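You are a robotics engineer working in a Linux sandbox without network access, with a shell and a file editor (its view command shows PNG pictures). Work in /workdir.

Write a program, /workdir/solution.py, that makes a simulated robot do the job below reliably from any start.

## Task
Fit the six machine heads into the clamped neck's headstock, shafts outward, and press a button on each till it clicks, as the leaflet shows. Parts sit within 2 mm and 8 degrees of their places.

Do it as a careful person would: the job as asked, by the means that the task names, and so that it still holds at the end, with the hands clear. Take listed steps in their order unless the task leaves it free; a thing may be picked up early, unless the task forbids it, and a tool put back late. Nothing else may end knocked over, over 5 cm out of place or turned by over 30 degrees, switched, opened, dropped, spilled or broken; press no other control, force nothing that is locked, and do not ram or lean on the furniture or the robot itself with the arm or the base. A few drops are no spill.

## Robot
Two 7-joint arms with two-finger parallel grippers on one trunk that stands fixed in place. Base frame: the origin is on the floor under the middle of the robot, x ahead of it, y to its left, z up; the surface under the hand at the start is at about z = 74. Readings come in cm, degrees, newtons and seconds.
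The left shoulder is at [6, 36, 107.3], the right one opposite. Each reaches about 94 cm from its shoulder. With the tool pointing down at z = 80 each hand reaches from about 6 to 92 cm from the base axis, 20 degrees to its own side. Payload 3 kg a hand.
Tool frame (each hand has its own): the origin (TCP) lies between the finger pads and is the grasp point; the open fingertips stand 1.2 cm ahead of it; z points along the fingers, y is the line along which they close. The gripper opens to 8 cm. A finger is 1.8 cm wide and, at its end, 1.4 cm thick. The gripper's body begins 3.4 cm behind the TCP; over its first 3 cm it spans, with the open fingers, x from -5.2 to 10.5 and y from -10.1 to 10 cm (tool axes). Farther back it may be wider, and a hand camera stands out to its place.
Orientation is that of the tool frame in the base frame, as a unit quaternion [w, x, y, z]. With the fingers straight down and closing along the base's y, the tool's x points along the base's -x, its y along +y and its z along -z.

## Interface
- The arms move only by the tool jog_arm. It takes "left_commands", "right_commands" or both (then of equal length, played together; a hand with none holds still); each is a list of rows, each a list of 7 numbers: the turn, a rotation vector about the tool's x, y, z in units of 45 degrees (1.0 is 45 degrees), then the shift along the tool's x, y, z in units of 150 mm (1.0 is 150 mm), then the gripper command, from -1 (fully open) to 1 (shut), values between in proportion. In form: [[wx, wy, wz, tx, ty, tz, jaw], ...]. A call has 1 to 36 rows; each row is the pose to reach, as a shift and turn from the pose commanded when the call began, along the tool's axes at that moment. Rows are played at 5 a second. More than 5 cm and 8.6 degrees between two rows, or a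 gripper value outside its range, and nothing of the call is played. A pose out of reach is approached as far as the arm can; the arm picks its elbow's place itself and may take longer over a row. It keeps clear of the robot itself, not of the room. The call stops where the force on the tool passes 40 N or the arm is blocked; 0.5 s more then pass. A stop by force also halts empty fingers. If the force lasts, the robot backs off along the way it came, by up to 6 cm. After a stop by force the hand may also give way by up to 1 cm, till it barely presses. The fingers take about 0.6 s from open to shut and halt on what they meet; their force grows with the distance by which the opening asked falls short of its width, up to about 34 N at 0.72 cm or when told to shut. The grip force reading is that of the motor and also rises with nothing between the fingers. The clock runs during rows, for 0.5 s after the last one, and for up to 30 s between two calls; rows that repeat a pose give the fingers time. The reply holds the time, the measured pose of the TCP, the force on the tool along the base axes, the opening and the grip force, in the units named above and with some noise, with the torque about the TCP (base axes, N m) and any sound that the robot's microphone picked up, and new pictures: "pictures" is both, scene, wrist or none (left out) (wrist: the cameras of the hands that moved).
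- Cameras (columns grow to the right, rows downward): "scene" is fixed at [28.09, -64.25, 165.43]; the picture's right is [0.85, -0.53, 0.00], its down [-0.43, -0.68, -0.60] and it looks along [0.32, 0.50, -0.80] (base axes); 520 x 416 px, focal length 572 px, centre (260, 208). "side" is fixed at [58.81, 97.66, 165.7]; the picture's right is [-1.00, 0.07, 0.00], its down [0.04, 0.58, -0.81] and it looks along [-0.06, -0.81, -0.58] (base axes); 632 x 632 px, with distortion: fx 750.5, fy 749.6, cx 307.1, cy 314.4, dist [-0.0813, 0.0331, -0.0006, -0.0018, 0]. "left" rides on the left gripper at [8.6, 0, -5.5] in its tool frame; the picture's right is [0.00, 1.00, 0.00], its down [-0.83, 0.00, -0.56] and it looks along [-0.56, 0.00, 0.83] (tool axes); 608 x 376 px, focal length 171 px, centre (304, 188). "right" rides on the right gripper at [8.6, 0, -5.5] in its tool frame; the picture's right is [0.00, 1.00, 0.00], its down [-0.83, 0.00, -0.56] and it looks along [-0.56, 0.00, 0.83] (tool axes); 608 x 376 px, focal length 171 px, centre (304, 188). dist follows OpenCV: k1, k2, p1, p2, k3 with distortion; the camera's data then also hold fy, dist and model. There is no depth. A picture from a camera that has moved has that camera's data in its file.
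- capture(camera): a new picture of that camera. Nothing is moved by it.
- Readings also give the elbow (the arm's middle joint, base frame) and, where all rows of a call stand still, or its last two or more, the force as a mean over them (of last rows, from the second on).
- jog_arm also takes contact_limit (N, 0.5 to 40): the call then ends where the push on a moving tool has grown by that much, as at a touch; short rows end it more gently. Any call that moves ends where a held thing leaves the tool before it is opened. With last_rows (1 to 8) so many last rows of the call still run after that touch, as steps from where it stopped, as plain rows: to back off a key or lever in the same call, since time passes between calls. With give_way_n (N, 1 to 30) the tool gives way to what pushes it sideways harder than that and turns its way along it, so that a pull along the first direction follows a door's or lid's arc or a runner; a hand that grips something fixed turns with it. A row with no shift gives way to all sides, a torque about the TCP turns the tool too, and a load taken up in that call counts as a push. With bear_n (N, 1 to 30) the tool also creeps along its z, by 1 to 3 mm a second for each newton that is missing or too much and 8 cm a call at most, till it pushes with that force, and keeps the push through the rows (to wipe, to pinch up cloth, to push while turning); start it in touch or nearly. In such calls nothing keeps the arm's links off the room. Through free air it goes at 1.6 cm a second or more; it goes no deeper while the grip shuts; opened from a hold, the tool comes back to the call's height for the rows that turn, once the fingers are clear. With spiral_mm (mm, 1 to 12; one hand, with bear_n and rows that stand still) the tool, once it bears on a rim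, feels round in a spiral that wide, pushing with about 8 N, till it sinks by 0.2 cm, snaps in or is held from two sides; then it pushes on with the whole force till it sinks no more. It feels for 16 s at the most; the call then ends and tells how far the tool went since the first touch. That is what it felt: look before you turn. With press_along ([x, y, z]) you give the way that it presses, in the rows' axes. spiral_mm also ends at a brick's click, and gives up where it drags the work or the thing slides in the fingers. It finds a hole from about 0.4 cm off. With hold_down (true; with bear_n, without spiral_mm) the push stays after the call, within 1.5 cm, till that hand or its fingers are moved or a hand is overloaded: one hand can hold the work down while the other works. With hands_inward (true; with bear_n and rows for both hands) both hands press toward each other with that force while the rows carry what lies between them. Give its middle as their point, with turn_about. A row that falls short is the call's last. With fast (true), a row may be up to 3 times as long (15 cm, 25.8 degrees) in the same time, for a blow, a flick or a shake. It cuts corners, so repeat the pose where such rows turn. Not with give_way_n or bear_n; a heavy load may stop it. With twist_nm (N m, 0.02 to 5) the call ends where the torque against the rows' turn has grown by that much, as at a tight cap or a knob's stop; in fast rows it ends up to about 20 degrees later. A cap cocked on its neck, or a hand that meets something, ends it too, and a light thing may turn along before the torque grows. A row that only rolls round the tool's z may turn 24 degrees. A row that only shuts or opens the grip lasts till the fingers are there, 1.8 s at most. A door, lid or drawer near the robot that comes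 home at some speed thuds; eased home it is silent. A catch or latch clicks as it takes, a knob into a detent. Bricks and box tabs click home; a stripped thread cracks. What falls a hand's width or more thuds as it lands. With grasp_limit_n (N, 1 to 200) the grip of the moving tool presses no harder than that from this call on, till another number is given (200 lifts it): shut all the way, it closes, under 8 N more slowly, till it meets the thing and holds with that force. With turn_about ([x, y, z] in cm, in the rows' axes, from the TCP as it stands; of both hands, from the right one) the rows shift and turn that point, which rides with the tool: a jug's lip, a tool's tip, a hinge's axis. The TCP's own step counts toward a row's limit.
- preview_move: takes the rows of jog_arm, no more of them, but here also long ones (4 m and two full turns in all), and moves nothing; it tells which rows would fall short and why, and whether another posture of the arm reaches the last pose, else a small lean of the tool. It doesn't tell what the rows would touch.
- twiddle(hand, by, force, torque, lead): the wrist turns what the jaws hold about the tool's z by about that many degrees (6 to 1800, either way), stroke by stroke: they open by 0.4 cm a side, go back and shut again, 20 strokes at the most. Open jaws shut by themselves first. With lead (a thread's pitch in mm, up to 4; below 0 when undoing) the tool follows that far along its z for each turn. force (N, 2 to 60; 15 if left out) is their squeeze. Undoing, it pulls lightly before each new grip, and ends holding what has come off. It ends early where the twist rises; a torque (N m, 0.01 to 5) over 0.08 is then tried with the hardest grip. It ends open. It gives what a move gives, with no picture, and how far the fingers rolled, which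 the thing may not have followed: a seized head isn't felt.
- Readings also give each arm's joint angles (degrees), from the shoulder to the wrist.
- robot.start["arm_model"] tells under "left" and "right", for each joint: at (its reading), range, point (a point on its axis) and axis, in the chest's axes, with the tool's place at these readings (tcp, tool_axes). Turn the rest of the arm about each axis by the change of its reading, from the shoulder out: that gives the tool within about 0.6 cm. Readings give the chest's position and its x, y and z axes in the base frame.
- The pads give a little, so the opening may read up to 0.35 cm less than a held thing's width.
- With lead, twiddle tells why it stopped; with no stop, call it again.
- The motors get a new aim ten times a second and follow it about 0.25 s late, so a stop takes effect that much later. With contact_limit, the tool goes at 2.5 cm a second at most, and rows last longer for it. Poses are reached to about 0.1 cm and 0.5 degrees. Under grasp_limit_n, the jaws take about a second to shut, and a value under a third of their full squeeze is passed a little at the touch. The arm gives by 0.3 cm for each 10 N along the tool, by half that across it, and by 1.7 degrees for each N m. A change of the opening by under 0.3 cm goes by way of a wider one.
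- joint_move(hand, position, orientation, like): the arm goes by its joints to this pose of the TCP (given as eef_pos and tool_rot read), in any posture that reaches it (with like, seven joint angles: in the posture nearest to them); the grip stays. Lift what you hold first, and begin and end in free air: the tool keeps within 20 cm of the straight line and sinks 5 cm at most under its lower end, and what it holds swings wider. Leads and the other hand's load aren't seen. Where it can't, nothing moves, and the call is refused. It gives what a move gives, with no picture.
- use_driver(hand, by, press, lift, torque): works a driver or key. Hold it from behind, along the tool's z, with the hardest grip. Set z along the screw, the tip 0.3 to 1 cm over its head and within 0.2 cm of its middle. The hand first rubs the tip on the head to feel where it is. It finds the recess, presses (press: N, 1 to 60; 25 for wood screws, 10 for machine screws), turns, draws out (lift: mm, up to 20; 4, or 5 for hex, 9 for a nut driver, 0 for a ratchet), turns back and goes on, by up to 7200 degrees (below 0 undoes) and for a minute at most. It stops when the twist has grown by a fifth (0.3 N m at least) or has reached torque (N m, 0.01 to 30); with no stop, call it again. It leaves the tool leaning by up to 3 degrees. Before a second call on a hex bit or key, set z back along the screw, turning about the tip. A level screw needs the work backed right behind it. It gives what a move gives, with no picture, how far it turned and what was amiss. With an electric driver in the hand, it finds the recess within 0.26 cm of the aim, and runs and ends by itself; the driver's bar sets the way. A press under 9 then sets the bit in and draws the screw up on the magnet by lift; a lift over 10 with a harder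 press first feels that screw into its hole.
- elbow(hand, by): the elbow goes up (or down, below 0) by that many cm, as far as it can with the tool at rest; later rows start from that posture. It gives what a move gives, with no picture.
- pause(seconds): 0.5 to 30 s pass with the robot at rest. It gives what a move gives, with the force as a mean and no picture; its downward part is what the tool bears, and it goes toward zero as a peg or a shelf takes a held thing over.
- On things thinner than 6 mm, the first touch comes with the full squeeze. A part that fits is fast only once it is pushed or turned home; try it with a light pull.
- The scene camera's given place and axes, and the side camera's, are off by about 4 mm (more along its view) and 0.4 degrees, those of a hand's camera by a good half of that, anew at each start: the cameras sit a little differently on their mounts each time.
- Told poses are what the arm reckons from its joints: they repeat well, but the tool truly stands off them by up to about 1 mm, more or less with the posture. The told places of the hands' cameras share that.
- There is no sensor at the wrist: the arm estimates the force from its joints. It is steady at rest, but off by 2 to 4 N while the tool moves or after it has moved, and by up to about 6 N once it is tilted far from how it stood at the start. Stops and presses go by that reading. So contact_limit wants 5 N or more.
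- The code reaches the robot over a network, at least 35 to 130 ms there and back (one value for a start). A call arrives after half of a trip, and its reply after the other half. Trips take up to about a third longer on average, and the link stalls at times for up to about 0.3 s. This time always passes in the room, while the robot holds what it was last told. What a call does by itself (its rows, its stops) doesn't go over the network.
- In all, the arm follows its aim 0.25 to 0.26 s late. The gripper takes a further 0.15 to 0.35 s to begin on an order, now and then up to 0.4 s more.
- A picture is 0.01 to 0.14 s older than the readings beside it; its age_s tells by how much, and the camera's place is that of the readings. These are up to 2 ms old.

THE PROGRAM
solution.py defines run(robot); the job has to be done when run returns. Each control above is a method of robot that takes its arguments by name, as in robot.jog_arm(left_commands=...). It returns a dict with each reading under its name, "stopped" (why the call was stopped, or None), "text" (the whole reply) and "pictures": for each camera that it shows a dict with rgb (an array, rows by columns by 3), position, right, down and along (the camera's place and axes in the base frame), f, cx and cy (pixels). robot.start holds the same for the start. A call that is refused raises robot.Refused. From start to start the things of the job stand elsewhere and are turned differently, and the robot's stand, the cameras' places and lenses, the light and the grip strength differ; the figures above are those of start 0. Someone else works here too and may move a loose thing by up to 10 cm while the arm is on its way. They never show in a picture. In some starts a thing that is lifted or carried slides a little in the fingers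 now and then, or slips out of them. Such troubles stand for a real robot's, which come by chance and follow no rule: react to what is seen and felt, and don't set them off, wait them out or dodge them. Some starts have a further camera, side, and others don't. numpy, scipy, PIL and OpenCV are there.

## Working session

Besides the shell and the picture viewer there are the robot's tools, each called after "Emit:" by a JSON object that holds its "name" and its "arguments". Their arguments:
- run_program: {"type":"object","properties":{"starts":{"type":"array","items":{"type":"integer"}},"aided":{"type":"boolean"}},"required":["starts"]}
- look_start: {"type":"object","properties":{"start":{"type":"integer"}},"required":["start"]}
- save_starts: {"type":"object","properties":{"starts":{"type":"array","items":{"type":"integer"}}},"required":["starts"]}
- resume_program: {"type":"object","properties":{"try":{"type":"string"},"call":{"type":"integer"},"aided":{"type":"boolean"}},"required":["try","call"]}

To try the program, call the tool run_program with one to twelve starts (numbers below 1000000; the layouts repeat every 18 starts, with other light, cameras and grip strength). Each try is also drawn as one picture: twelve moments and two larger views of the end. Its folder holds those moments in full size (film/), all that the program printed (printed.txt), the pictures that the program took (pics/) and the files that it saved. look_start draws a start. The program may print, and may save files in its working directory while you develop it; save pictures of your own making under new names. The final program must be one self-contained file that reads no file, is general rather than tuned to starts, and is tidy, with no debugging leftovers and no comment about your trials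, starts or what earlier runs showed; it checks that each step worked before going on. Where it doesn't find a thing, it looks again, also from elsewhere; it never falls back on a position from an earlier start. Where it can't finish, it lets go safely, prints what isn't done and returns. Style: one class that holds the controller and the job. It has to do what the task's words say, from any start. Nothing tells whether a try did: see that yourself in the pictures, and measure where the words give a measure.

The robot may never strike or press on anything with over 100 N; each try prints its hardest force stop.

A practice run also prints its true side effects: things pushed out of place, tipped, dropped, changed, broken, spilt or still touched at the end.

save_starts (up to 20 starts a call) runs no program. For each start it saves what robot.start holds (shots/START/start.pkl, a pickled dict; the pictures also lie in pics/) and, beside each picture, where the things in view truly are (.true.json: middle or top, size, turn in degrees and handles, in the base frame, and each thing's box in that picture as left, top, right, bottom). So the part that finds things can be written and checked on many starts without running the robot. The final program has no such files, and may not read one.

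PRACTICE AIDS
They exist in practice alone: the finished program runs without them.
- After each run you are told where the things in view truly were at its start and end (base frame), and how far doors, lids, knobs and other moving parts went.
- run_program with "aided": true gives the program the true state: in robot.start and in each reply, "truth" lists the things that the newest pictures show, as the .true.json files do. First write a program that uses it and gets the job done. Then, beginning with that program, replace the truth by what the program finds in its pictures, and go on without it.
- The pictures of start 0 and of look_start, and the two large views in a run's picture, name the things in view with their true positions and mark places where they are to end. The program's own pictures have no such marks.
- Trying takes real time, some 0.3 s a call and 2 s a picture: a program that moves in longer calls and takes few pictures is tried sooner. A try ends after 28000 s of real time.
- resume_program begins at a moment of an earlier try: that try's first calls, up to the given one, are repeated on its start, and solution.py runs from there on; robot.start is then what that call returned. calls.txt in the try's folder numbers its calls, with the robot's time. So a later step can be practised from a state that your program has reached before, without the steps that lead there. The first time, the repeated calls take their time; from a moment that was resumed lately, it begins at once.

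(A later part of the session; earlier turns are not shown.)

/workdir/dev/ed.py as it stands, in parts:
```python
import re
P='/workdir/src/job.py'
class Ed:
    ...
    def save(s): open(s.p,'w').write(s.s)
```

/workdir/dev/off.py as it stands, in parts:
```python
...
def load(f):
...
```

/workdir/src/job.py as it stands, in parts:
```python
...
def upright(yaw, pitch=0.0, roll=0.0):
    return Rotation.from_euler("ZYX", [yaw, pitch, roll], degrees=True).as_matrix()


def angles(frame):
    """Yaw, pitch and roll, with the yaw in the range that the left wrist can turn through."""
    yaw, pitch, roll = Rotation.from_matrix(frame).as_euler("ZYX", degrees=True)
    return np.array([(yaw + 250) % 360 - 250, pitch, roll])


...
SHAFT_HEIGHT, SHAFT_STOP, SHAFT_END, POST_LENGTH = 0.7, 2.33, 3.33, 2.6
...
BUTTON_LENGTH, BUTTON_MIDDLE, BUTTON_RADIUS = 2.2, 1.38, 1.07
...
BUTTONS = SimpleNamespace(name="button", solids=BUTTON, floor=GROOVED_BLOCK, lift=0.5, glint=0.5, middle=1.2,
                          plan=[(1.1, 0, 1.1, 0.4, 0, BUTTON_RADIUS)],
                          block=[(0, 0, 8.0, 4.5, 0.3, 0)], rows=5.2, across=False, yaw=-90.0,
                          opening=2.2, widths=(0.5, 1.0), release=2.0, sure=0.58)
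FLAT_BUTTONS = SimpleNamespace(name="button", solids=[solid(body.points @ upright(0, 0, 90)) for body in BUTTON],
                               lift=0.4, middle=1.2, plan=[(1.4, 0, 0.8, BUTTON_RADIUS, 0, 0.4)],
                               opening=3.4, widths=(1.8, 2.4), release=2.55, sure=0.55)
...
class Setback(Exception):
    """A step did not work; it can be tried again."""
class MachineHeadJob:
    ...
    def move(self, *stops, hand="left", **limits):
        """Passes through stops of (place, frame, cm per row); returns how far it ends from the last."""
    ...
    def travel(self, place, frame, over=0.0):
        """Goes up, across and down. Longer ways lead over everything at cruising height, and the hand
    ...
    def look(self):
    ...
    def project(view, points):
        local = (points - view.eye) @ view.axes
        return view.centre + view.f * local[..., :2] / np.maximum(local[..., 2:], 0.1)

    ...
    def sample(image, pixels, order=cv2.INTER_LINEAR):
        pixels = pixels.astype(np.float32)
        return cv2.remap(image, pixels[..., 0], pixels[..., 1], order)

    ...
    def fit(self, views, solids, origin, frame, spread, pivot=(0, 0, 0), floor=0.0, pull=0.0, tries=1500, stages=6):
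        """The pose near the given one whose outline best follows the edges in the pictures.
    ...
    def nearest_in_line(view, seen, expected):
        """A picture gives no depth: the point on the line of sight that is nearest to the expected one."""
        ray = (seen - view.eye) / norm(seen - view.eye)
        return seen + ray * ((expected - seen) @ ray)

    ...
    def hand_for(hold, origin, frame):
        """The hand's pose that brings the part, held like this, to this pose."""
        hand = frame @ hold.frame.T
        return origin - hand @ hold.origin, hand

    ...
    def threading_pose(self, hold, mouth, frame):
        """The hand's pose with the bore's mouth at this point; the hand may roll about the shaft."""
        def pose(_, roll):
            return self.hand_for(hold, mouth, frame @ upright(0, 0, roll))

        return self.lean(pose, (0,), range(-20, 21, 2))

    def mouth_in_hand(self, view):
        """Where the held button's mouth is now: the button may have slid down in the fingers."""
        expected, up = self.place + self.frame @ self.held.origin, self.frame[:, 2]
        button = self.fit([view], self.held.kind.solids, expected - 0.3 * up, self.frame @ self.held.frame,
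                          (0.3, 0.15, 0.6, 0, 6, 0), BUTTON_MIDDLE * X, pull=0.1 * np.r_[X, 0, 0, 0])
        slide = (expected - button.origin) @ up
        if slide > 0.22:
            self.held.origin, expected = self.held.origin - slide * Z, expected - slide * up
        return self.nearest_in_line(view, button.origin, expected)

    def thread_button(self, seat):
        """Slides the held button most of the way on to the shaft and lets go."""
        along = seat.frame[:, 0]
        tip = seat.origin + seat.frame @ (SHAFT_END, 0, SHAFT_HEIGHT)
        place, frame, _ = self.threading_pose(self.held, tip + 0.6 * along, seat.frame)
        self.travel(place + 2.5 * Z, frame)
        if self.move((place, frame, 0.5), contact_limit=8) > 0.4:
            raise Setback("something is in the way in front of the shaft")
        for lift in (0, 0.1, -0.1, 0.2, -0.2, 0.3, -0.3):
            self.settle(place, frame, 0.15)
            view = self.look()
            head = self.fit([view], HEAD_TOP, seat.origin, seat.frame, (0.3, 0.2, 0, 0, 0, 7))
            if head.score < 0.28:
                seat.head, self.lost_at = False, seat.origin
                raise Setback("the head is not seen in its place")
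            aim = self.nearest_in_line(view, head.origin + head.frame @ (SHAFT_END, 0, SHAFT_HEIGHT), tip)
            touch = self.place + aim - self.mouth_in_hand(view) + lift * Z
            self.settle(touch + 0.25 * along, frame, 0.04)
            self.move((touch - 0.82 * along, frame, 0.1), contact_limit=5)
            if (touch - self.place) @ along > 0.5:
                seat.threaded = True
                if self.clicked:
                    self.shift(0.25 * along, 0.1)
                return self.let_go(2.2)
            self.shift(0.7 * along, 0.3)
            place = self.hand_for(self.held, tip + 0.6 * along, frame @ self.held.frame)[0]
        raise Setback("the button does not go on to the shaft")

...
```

```bash
cd /workdir/dev && cat > te.py <<'E'
from off import *
from multiprocessing import Pool
data=pickle.load(open('/tmp/td.pkl','rb'))
def revive(d):
    J=MachineHeadJob.__new__(MachineHeadJob); w=d['view']; J.place,J.frame=w['place'],w['frame']; J.reply={'left_opening':w['opening']}; J.mount=np.zeros(6)
    eye,axes=w['told']
    pic=dict(rgb=w['rgb'],f=w['f'],cx=w['centre'][0]+.5,cy=w['centre'][1]+.5,position=eye,right=axes[:,0],down=axes[:,1],along=axes[:,2])
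    J.robot=SimpleNamespace(capture=lambda **k:{'pictures':{'left':pic}}); v=J.look(); v.eye,v.axes,v.name=w['eye'],w['axes'],d['name']
    J.held=SimpleNamespace(kind=FLAT_BUTTONS if d['flat'] else BUTTONS,origin=(d['origin']-J.place)@J.frame,frame=J.frame.T@d['frame'])
    return J,v
def old(d):
    J,v=revive(d); e,up=d['origin'],J.frame[:,2]
    b=J.fit([v],J.held.kind.solids,e-0.3*up,d['frame'],(0.3,0.15,0.6,0,6,0),BUTTON_MIDDLE*X,pull=0.1*np.r_[X,0,0,0])
    m=J.mouth_in_hand(v)
    return np.r_[b.score,(e-b.origin)@up,(m-e)@d['seat'][1],b.change[4]]
if __name__=='__main__':
    with Pool(2) as p: R=np.array(p.map(old,data))
    np.save('/tmp/old.npy',R)
    print('score slide x y z pitch'); print(np.percentile(R,[0,1,5,25,50,75,95,99,100],axis=0))
    for d,r in zip(data,R):
        if r[0]<0.33 or abs(r[4])>0.13 or abs(r[3])>0.12: print(d['name'],'flat' if d['flat'] else '',r)
E
export OMP_NUM_THREADS=1 OPENBLAS_NUM_THREADS=1; time python3 te.py
```

```text
score slide x y z pitch
[[ 0.12 -0.42 -0.09 -0.16 -0.48 -6.  ]
 [ 0.24 -0.15 -0.07 -0.08 -0.25 -6.  ]
 [ 0.34 -0.08 -0.04 -0.07 -0.08 -4.78]
 [ 0.48  0.01 -0.01 -0.03 -0.01 -1.66]
 [ 0.58  0.06  0.01 -0.    0.02 -0.63]
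 [ 0.7   0.1   0.03  0.03  0.04  0.45]
 [ 0.8   0.19  0.07  0.06  0.08  2.34]
 [ 0.84  0.28  0.11  0.08  0.14  5.36]
 [ 0.85  0.53  0.25  0.12  0.4   6.  ]]
_start27/v065_thread_button  [ 0.24 -0.14  0.11  0.01  0.12  6.  ]
_start29/v053_thread_button  [ 0.53  0.3   0.01 -0.16 -0.25  2.27]
_start29/v079_thread_button  [ 0.22  0.2  -0.06 -0.04 -0.07  5.94]
_start29/v080_thread_button  [ 0.48  0.33  0.04  0.04 -0.29  2.48]
_start46/v052_thread_button  [ 0.4  -0.17  0.11 -0.05  0.13  5.08]
_start46/v081_thread_button  [ 0.32 -0.12  0.1   0.07  0.16 -0.25]
_start47/v041_thread_button  [0.53 0.03 0.03 0.12 0.01 0.24]
_start48/v059_thread_button  [ 0.42 -0.14  0.08  0.08  0.17  1.14]
_start48/v072_thread_button  [ 0.41  0.29  0.03  0.06 -0.3  -6.  ]
_start49/v048_thread_button  [ 0.32  0.08 -0.   -0.03 -0.01 -0.11]
_start51/v059_thread_button  [0.31 0.07 0.   0.01 0.01 0.66]
_start54/v059_thread_button  [ 0.4  -0.11  0.09  0.04  0.14  5.36]
_start58/v059_thread_button  [ 0.3   0.03  0.02 -0.01  0.02 -0.32]
_start58/v064_thread_button  [ 0.18 -0.04  0.04 -0.04  0.06 -6.  ]
_start59/v066_thread_button  [ 0.25 -0.14  0.11 -0.06  0.17 -6.  ]
_start59/v067_thread_button  [ 0.23 -0.15  0.1  -0.07  0.14 -5.96]
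tart1040/v056_thread_button  [ 0.32  0.12 -0.02  0.02 -0.03 -0.91]
tart1088/v052_thread_button  [ 0.3  -0.04  0.06  0.04  0.09  3.45]
_start52/v080_thread_button  [ 0.56  0.22  0.08  0.01 -0.14 -1.83]
_start63/v062_thread_button  [ 0.38 -0.09  0.09 -0.02  0.14  6.  ]
_start63/v066_thread_button  [ 0.3   0.08  0.02  0.03  0.03 -1.13]
_start63/v073_thread_button  [ 0.24  0.19 -0.08  0.04 -0.11 -6.  ]
_start71/v085_thread_button  [ 0.39  0.21 -0.09 -0.05 -0.13 -6.  ]
045_start60/242  [ 0.43  0.17 -0.09 -0.07 -0.14 -6.  ]
045_start61/271  [ 0.29 -0.03  0.05 -0.02  0.07 -6.  ]
045_start61/332  [ 0.34  0.25  0.04 -0.02 -0.22 -6.  ]
045_start63/329  [ 0.32 -0.01  0.03  0.04  0.05  0.86]
045_start65/267  [ 0.31  0.03 -0.    0.01 -0.01  0.37]
045_start66/293  [ 0.51  0.5   0.14 -0.03 -0.46 -3.23]
045_start66/329  [ 0.32  0.11 -0.01 -0.01 -0.01 -1.48]
045_start70/334  [ 0.29 -0.01  0.03  0.05  0.04  2.31]
051_start72/311  [ 0.64  0.24  0.07 -0.01 -0.19 -2.65]
051_start72/347  [ 0.69  0.53  0.11  0.05 -0.48 -3.31]
051_start73/334  [ 0.66  0.22  0.07  0.01 -0.15 -1.26]
051_start76/336  [ 0.12 -0.42  0.25 -0.02  0.4   6.  ]
051_start77/335  [ 0.24 -0.15  0.08 -0.    0.12 -6.  ]
051_start81/347  [ 0.3   0.08  0.01  0.    0.01 -0.73]
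051_start83/202  [ 0.38  0.24  0.05 -0.01 -0.22 -2.55]
051_start83/275  [ 0.33  0.29 -0.01 -0.01 -0.29 -6.  ]
051_start83/369  [ 0.4   0.22 -0.07  0.05 -0.15 -3.12]
real	0m21.971s
user	0m35.489s
sys	0m5.309s
```

```bash
cd /workdir/dev && cat > tv.py <<'E'
from te import *
R=np.load('/tmp/old.npy')
idx=list(np.argsort(R[:,0])[:16])+[i for i in np.argsort(R[:,4])[:10]]+[i for i,d in enumerate(data) if d['flat']][:6]
def crop(i,extra=None):
    d=data[i]; J,v=revive(d); c=J.project(v,d['origin']); s=7; h=16
    x0,y0=c-h
    im=cv2.warpAffine(v.rgb,np.array([[s,0,-x0*s],[0,s,-y0*s]],float),(2*h*s,2*h*s+40),flags=cv2.INTER_CUBIC)
    im=(255*(im.clip(0,255)/255)**0.6).astype(np.uint8)
    for p,col in ((d['origin'],(0,255,0)),(d['origin']+d['seat'][1]@R[i,2:5],(255,0,0)))+(extra or ()):
        cv2.circle(im,tuple(((J.project(v,p)-(x0,y0))*s).round().astype(int).tolist()),2,col,-1)
    cv2.putText(im,d['name'][:14]+f' {R[i,0]:.2f}',(2,12),0,.45,(255,255,0),1); return im
def sheet(ims,f):
    ims=ims+[0*ims[0]]*(-len(ims)%8)
    cv2.imwrite(f,np.vstack([np.hstack(ims[k:k+8]) for k in range(0,len(ims),8)])[...,::-1])
if __name__=='__main__': sheet([crop(i) for i in idx],'/tmp/tv.png'); print(sum(d['flat'] for d in data))
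E
python3 tv.py
```

```text
10
```

View /tmp/tv.png

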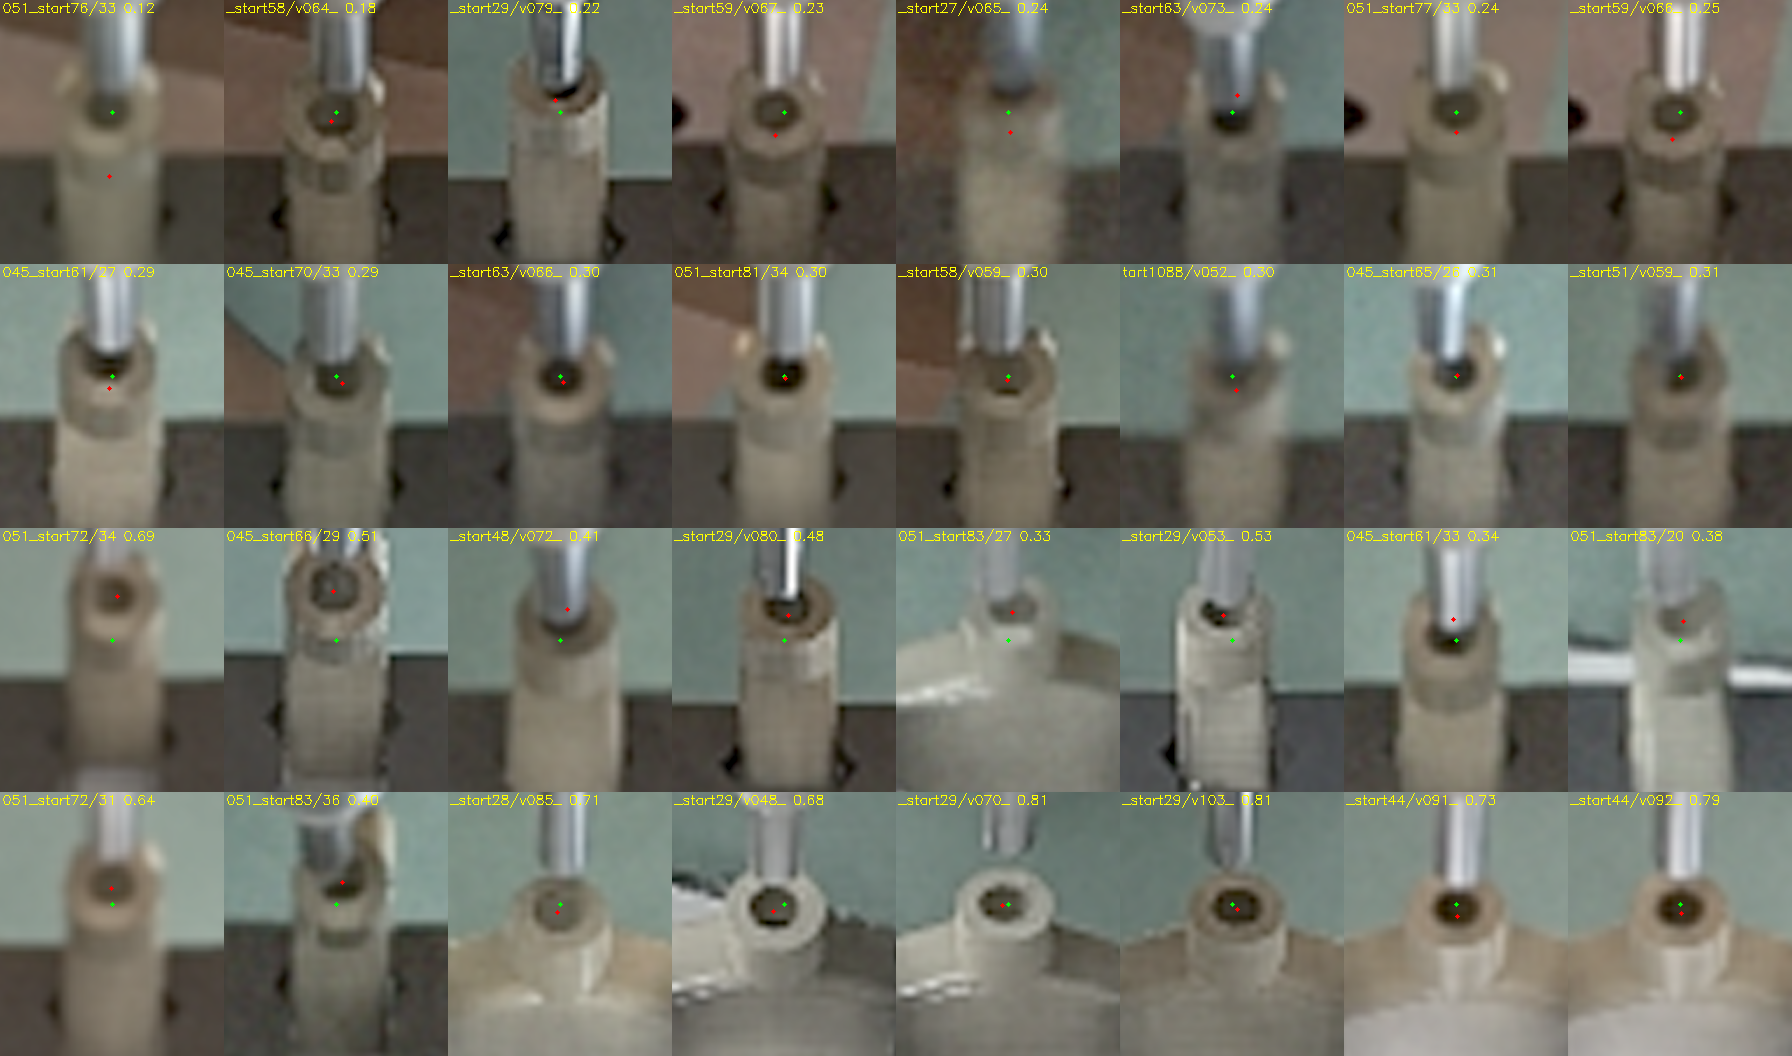

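```bash
cd /workdir/dev && cat > tb.py <<'E'
from tv import *
def bore(J,v,expected,cell=0.025):
    y,z=np.mgrid[-0.65:0.65:cell,-1.2:0.65:cell]
    grid=expected+y[...,None]*J.frame[:,1]+z[...,None]*(J.frame@upright(0,-angles(J.frame)[1]))[:,2]
    face=cv2.GaussianBlur(J.sample(v.rgb[...,0],J.project(v,grid),cv2.INTER_CUBIC),(0,0),1.5)
    radius=np.hypot(*np.mgrid[-13:14,-13:14])*cell
    ring=cv2.erode(face,np.uint8((radius>0.27)&(radius<0.32)))
    inner=cv2.blur(face,(9,9))
    dark=(1-inner/(ring+1))[16:-16,16:-16]
    k=np.unravel_index(dark.argmax(),dark.shape)
    return dark.max(),grid[16:-16,16:-16][k]
def new(i):
    d=data[i]; J,v=revive(d); c,p=bore(J,v,d['origin']); return np.r_[c,(p-d['origin'])@d['seat'][1]]
if __name__=='__main__':
    with Pool(2) as p: N=np.array(p.map(new,range(len(data))))
    np.save('/tmp/new.npy',N)
    px=[]
    for d,r,n in zip(data,R,N):
        w=d['view']; v=SimpleNamespace(**w); P=lambda o:MachineHeadJob.project(v,d['origin']+d['seat'][1]@o)
        px.append((P(n[1:])-P(r[2:5]))*norm(d['origin']-v.eye)/v.f)
    px=np.array(px)
    print(np.percentile(np.c_[N,px],[0,1,5,25,50,75,95,99,100],axis=0))
    print('good outline',np.percentile(px[R[:,0]>0.55],[0,1,5,50,95,99,100],axis=0).T)
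    idx=list(np.argsort(N[:,0])[:24])+list(np.argsort(-norm(px,axis=1)*(N[:,0]>0.1))[:16])
    ims=[]
    for i in idx:
        im=crop(i,((data[i]['origin']+data[i]['seat'][1]@N[i,1:],(0,255,255)),)); cv2.putText(im,f'{N[i,0]:.2f}',(2,28),0,.45,(0,255,255),1); ims.append(im)
    sheet(ims,'/tmp/tv.png')
E
export OMP_NUM_THREADS=1 OPENBLAS_NUM_THREADS=1; python3 tb.py
```

```text
[[ 0.   -0.   -0.19 -0.6  -0.13 -0.52]
 [ 0.1  -0.   -0.12 -0.32 -0.1  -0.19]
 [ 0.21 -0.   -0.1  -0.12 -0.07 -0.09]
 [ 0.35 -0.   -0.05 -0.05 -0.04 -0.03]
 [ 0.45  0.   -0.02  0.   -0.02 -0.02]
 [ 0.54  0.    0.02  0.05  0.   -0.01]
 [ 0.67  0.    0.05  0.1   0.03  0.02]
 [ 0.74  0.    0.1   0.16  0.06  0.18]
 [ 0.81  0.    0.23  0.2   0.28  0.21]]
good outline [[-0.12 -0.07 -0.06 -0.01  0.02  0.03  0.04]
 [-0.11 -0.09 -0.07 -0.02  0.01  0.02  0.03]]
```

View /tmp/tv.png

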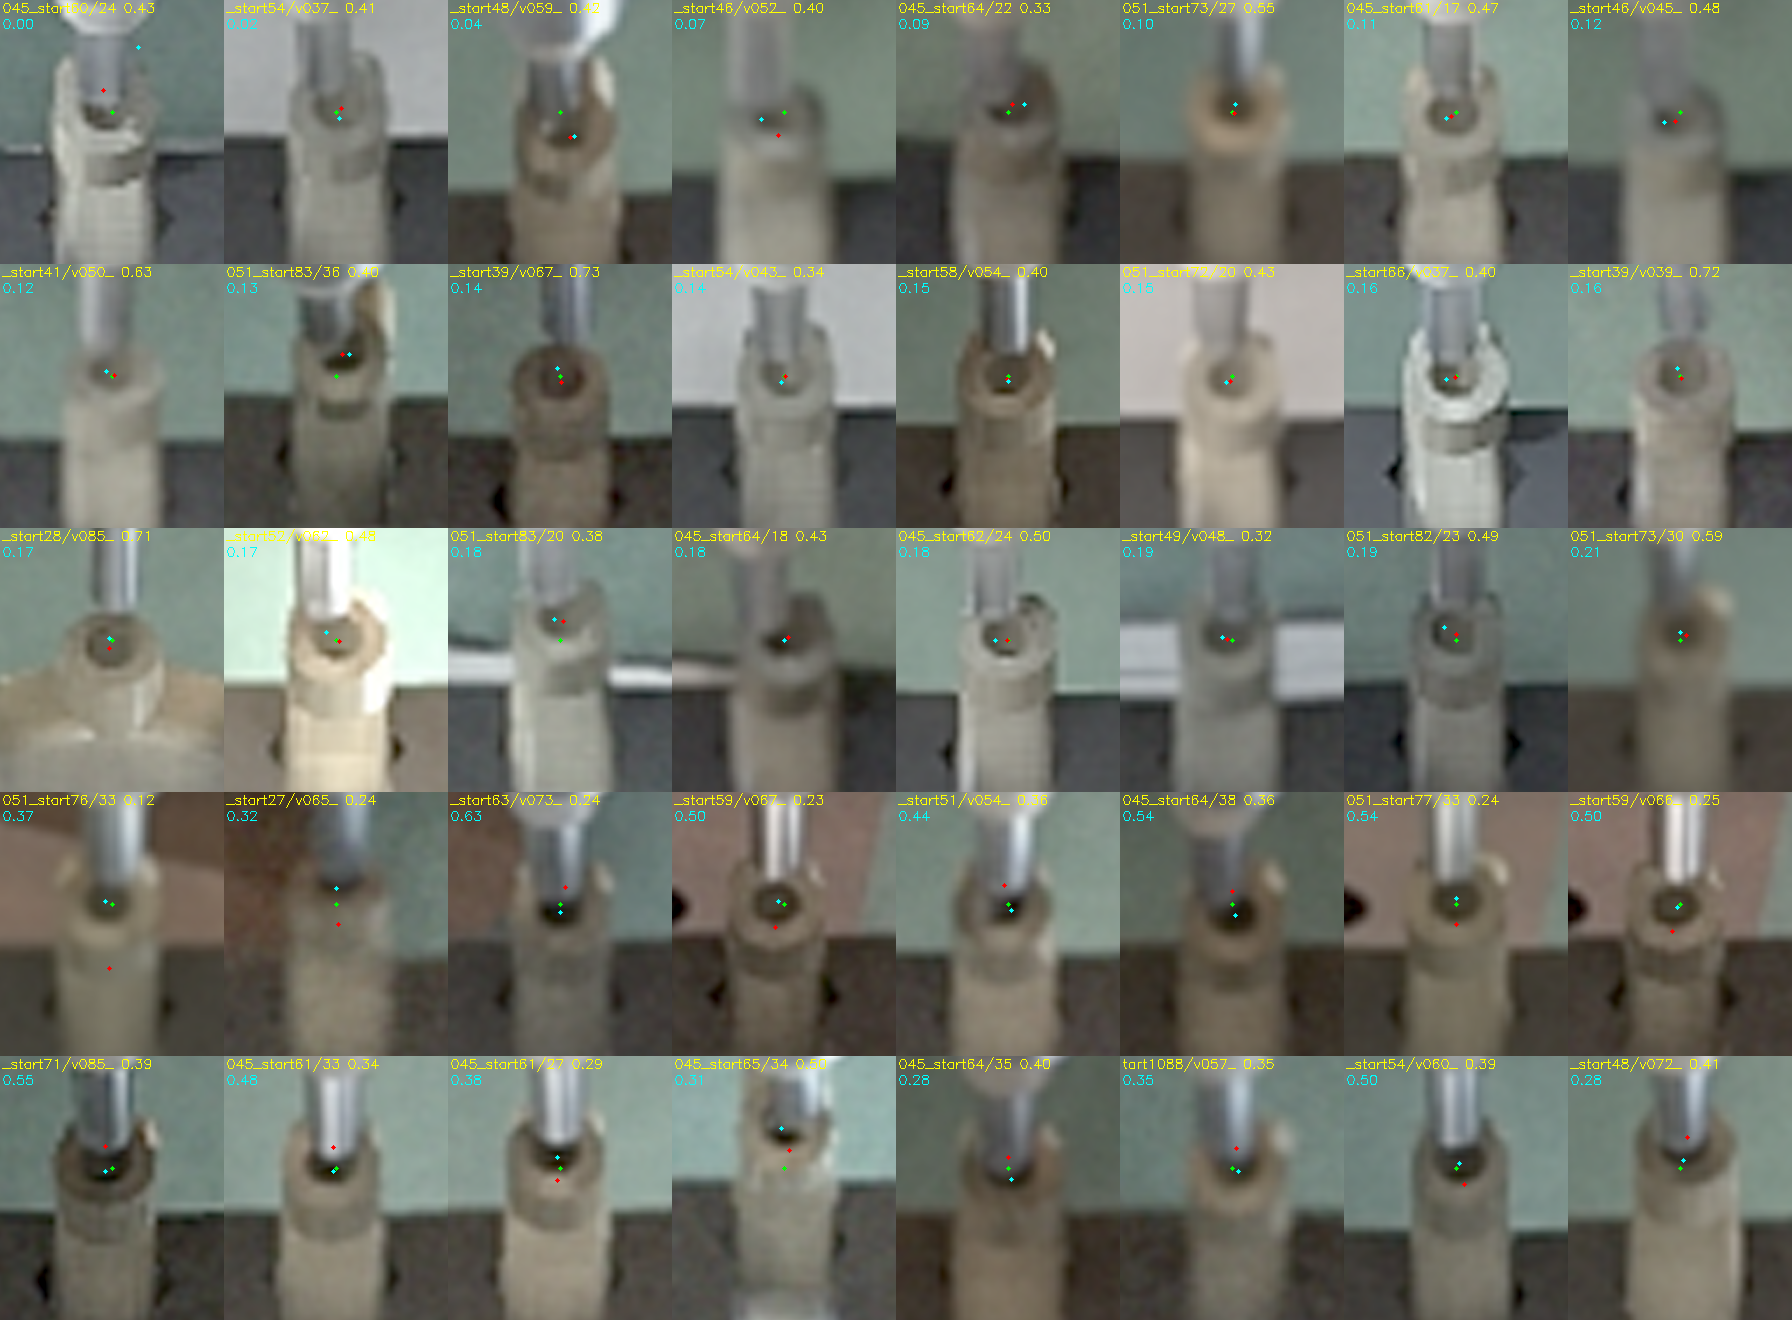

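```bash
cd /workdir && python3 - <<'E'
s=open('src/job.py').read()
old=s[s.index('    def mouth_in_hand(self, view):'):s.index('        if self.move((place, frame, 0.5), contact_limit=8) > 0.4:\n            raise Setback("something is in the way in front')]
new='''    def bore(self, view, mouth, frame, cell=0.025):
        """The spot near this mouth that is darker than the collar all round it: by how much, and where."""
        across, up = np.mgrid[-0.65:0.65:cell, -1.2:0.65:cell]
        grid = mouth + np.dstack([0 * up, across, up]) @ frame.T
        face = cv2.GaussianBlur(self.sample(view.rgb[..., 0], self.project(view, grid), cv2.INTER_CUBIC), (0, 0), 1.5)
        radius = np.hypot(*np.mgrid[-13:14, -13:14]) * cell
        ring = cv2.erode(face, np.uint8((radius > 0.27) & (radius < 0.32)))
        inner = np.s_[16:-16, 16:-16]
        dark = (1 - cv2.blur(face, (9, 9)) / (ring + 1))[inner]
        return dark.max(), grid[inner][np.unravel_index(dark.argmax(), dark.shape)]

    def mouth_in_hand(self, view):
        """Where the held button's mouth is now, by its outline and its bore: it may have slid down in the fingers."""
        expected, frame, up = self.place + self.frame @ self.held.origin, self.frame @ self.held.frame, self.frame[:, 2]
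        button = self.fit([view], self.held.kind.solids, expected - 0.3 * up, frame, (0.3, 0.15, 0.6, 0, 6, 0),
                          BUTTON_MIDDLE * X, pull=0.1 * np.r_[X, 0, 0, 0])
        darkness, bore = self.bore(view, expected, frame)
        trust = np.clip([0.04, button.score - 0.3, darkness - 0.08], 0, None) ** 2
        seen = np.average([expected, button.origin, bore], axis=0, weights=trust)
        slide = (expected - seen) @ up
        if slide > 0.22:
            self.held.origin, expected = self.held.origin - slide * Z, expected - slide * up
        return self.nearest_in_line(view, seen, expected)

    def thread_button(self, seat):
        """Slides the held button most of the way on to the shaft and lets go."""
        along = seat.frame[:, 0]
        tip = seat.origin + seat.frame @ (SHAFT_END, 0, SHAFT_HEIGHT)
        ready = tip + 0.6 * along + 0.3 * Z  # here the shaft does not hide the bore
        place, frame, _ = self.threading_pose(self.held, ready, seat.frame)
        self.travel(place + 2.2 * Z, frame)
'''
s=s.replace(old,new)
s=s.replace("place = self.hand_for(self.held, tip + 0.6 * along, frame @ self.held.frame)[0]","place = self.hand_for(self.held, ready, frame @ self.held.frame)[0]")
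open('src/job.py','w').write(s)
E
awk 'length>120' src/job.py; diff dev/final_v2.py src/job.py | head -70
cd dev; cp /tmp/old.npy /tmp/old0.npy; cat > tc.py <<'E'
from tv import *
def now(i):
    d=data[i]; J,v=revive(d); return (J.mouth_in_hand(v)-d['origin'])@d['seat'][1]
if __name__=='__main__':
    with Pool(2) as p: M=np.array(p.map(now,range(len(data))))
    print(np.percentile(np.c_[R[:,2:5],M,M-R[:,2:5]],[0,1,5,25,50,75,95,99,100],axis=0))
    idx=list(np.argsort(-norm(M-R[:,2:5],axis=1))[:16])+list(np.argsort(M[:,2])[:12])+list(np.argsort(-M[:,2])[:4])
    ims=[]
    for i in idx:
        im=crop(i,((data[i]['origin']+data[i]['seat'][1]@M[i],(0,255,255)),)); cv2.putText(im,f'{M[i]}',(2,28),0,.45,(0,255,255),1); ims.append(im)
    sheet(ims,'/tmp/tv.png')
E
export OMP_NUM_THREADS=1 OPENBLAS_NUM_THREADS=1; python3 tc.py
```

```text
871a872,882
>     def bore(self, view, mouth, frame, cell=0.025):
>         """The spot near this mouth that is darker than the collar all round it: by how much, and where."""
>         across, up = np.mgrid[-0.65:0.65:cell, -1.2:0.65:cell]
>         grid = mouth + np.dstack([0 * up, across, up]) @ frame.T
>         face = cv2.GaussianBlur(self.sample(view.rgb[..., 0], self.project(view, grid), cv2.INTER_CUBIC), (0, 0), 1.5)
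>         radius = np.hypot(*np.mgrid[-13:14, -13:14]) * cell
>         ring = cv2.erode(face, np.uint8((radius > 0.27) & (radius < 0.32)))
>         inner = np.s_[16:-16, 16:-16]
>         dark = (1 - cv2.blur(face, (9, 9)) / (ring + 1))[inner]
>         return dark.max(), grid[inner][np.unravel_index(dark.argmax(), dark.shape)]
> 
873,877c884,891
<         """Where the held button's mouth is now: the button may have slid down in the fingers."""
<         expected, up = self.place + self.frame @ self.held.origin, self.frame[:, 2]
<         button = self.fit([view], self.held.kind.solids, expected - 0.3 * up, self.frame @ self.held.frame,
<                           (0.3, 0.15, 0.6, 0, 6, 0), BUTTON_MIDDLE * X, pull=0.1 * np.r_[X, 0, 0, 0])
<         slide = (expected - button.origin) @ up
---
>         """Where the held button's mouth is now, by its outline and its bore: it may have slid down in the fingers."""
>         expected, frame, up = self.place + self.frame @ self.held.origin, self.frame @ self.held.frame, self.frame[:, 2]
>         button = self.fit([view], self.held.kind.solids, expected - 0.3 * up, frame, (0.3, 0.15, 0.6, 0, 6, 0),
>                           BUTTON_MIDDLE * X, pull=0.1 * np.r_[X, 0, 0, 0])
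>         darkness, bore = self.bore(view, expected, frame)
>         trust = np.clip([0.04, button.score - 0.3, darkness - 0.08], 0, None) ** 2
>         seen = np.average([expected, button.origin, bore], axis=0, weights=trust)
>         slide = (expected - seen) @ up
880c894
<         return self.nearest_in_line(view, button.origin, expected)
---
>         return self.nearest_in_line(view, seen, expected)
886,887c900,902
<         place, frame, _ = self.threading_pose(self.held, tip + 0.6 * along, seat.frame)
<         self.travel(place + 2.5 * Z, frame)
---
>         ready = tip + 0.6 * along + 0.3 * Z  # here the shaft does not hide the bore
>         place, frame, _ = self.threading_pose(self.held, ready, seat.frame)
>         self.travel(place + 2.2 * Z, frame)
907c922
<             place = self.hand_for(self.held, tip + 0.6 * along, frame @ self.held.frame)[0]
---
>             place = self.hand_for(self.held, ready, frame @ self.held.frame)[0]
[[-0.09 -0.16 -0.48 -0.08 -0.18 -0.47 -0.26 -0.09 -0.41]
 [-0.07 -0.08 -0.25 -0.07 -0.1  -0.23 -0.13 -0.06 -0.14]
 [-0.04 -0.07 -0.08 -0.05 -0.07 -0.08 -0.03 -0.04 -0.03]
 [-0.01 -0.03 -0.01 -0.01 -0.04 -0.02 -0.01 -0.02 -0.01]
 [ 0.01 -0.    0.02  0.01 -0.01  0.01 -0.01 -0.01 -0.01]
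 [ 0.03  0.03  0.04  0.02  0.02  0.03 -0.    0.   -0.  ]
 [ 0.07  0.06  0.08  0.06  0.05  0.07  0.01  0.02  0.01]
 [ 0.11  0.08  0.14  0.09  0.07  0.11  0.09  0.05  0.14]
 [ 0.25  0.12  0.4   0.11  0.09  0.15  0.12  0.06  0.24]]
```

View /tmp/tv.png

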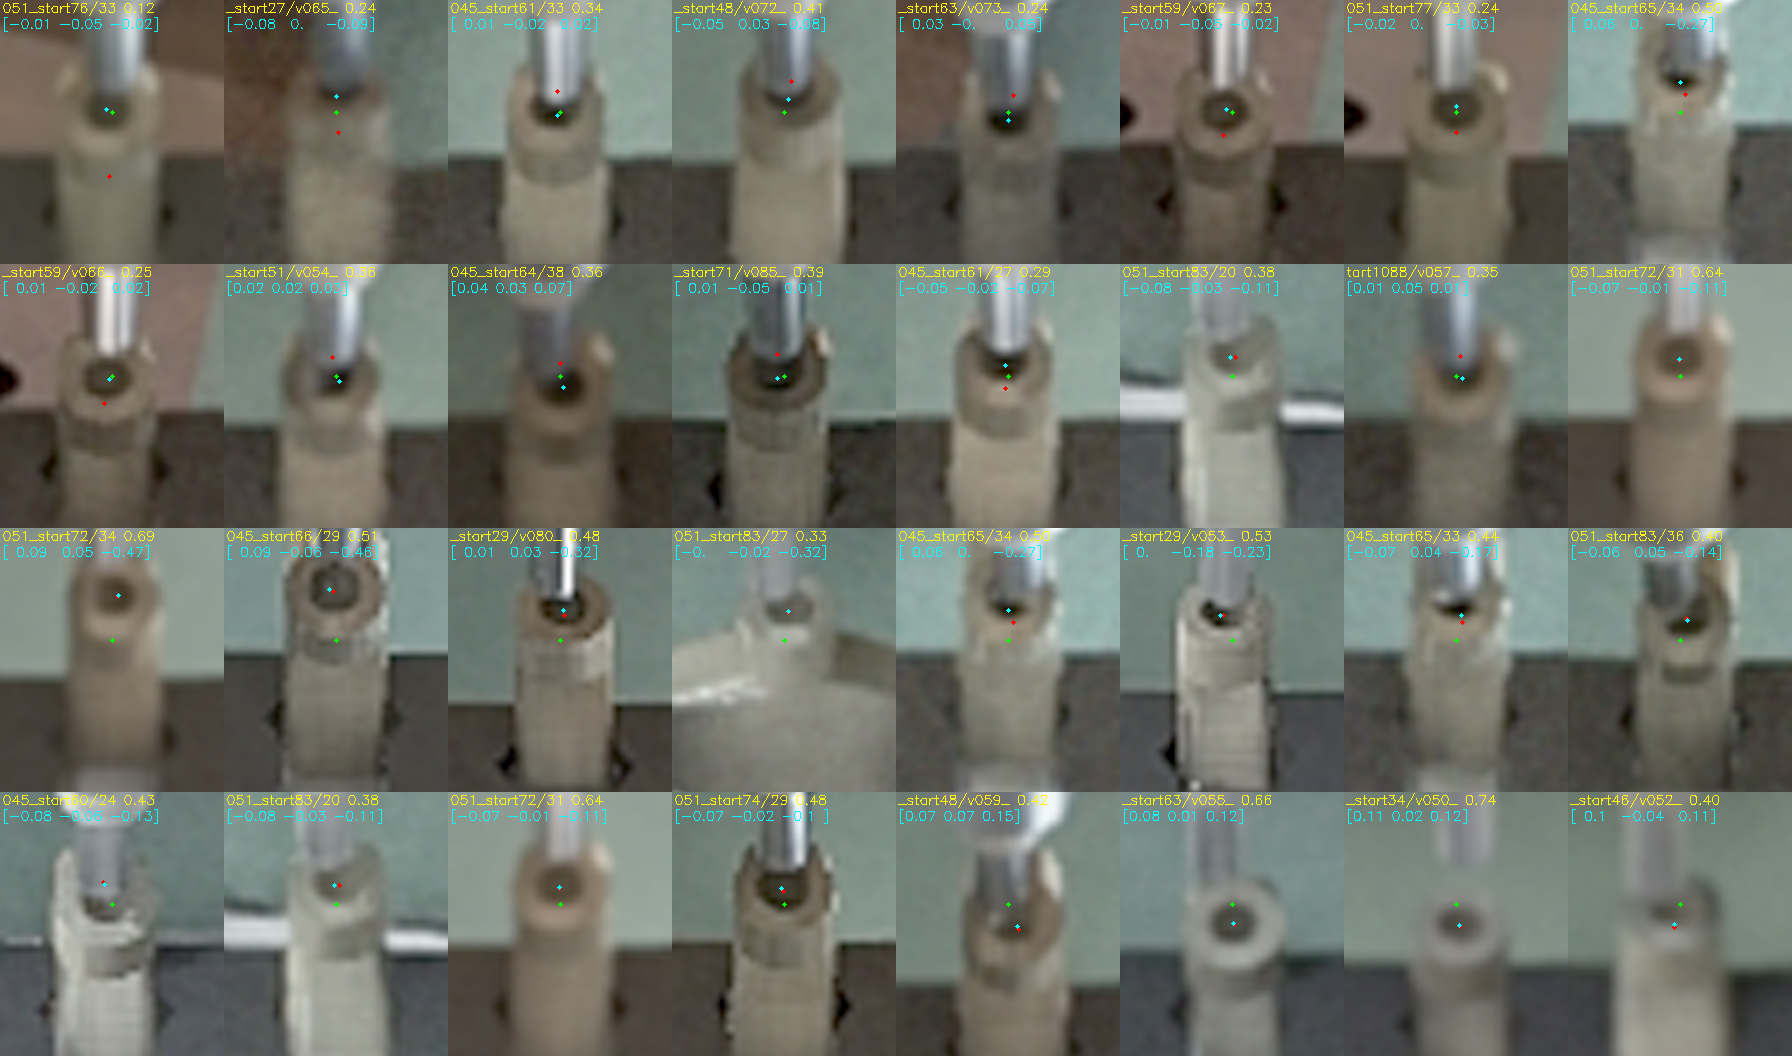

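```bash
cd /workdir && cp src/job.py solution.py && cp src/job.py dev/final_v3.py && python3 -B -c "import solution" && cat dev/sum.sh
```

```text
# per start: setbacks, end line, inspect scores
for d in /workdir/runs/$1; do echo "== ${d##*/}: $(grep -h '^far\|^near\|^Stopped\|^Not\|^END\|CRASH' $d/printed.txt | sed 's/\[(1, 1), (1, 1), (1, 1), (1, 1), (1, 1), (1, 1)\]/ok/' | tr '\n' ';' | cut -c1-600)"; done
```

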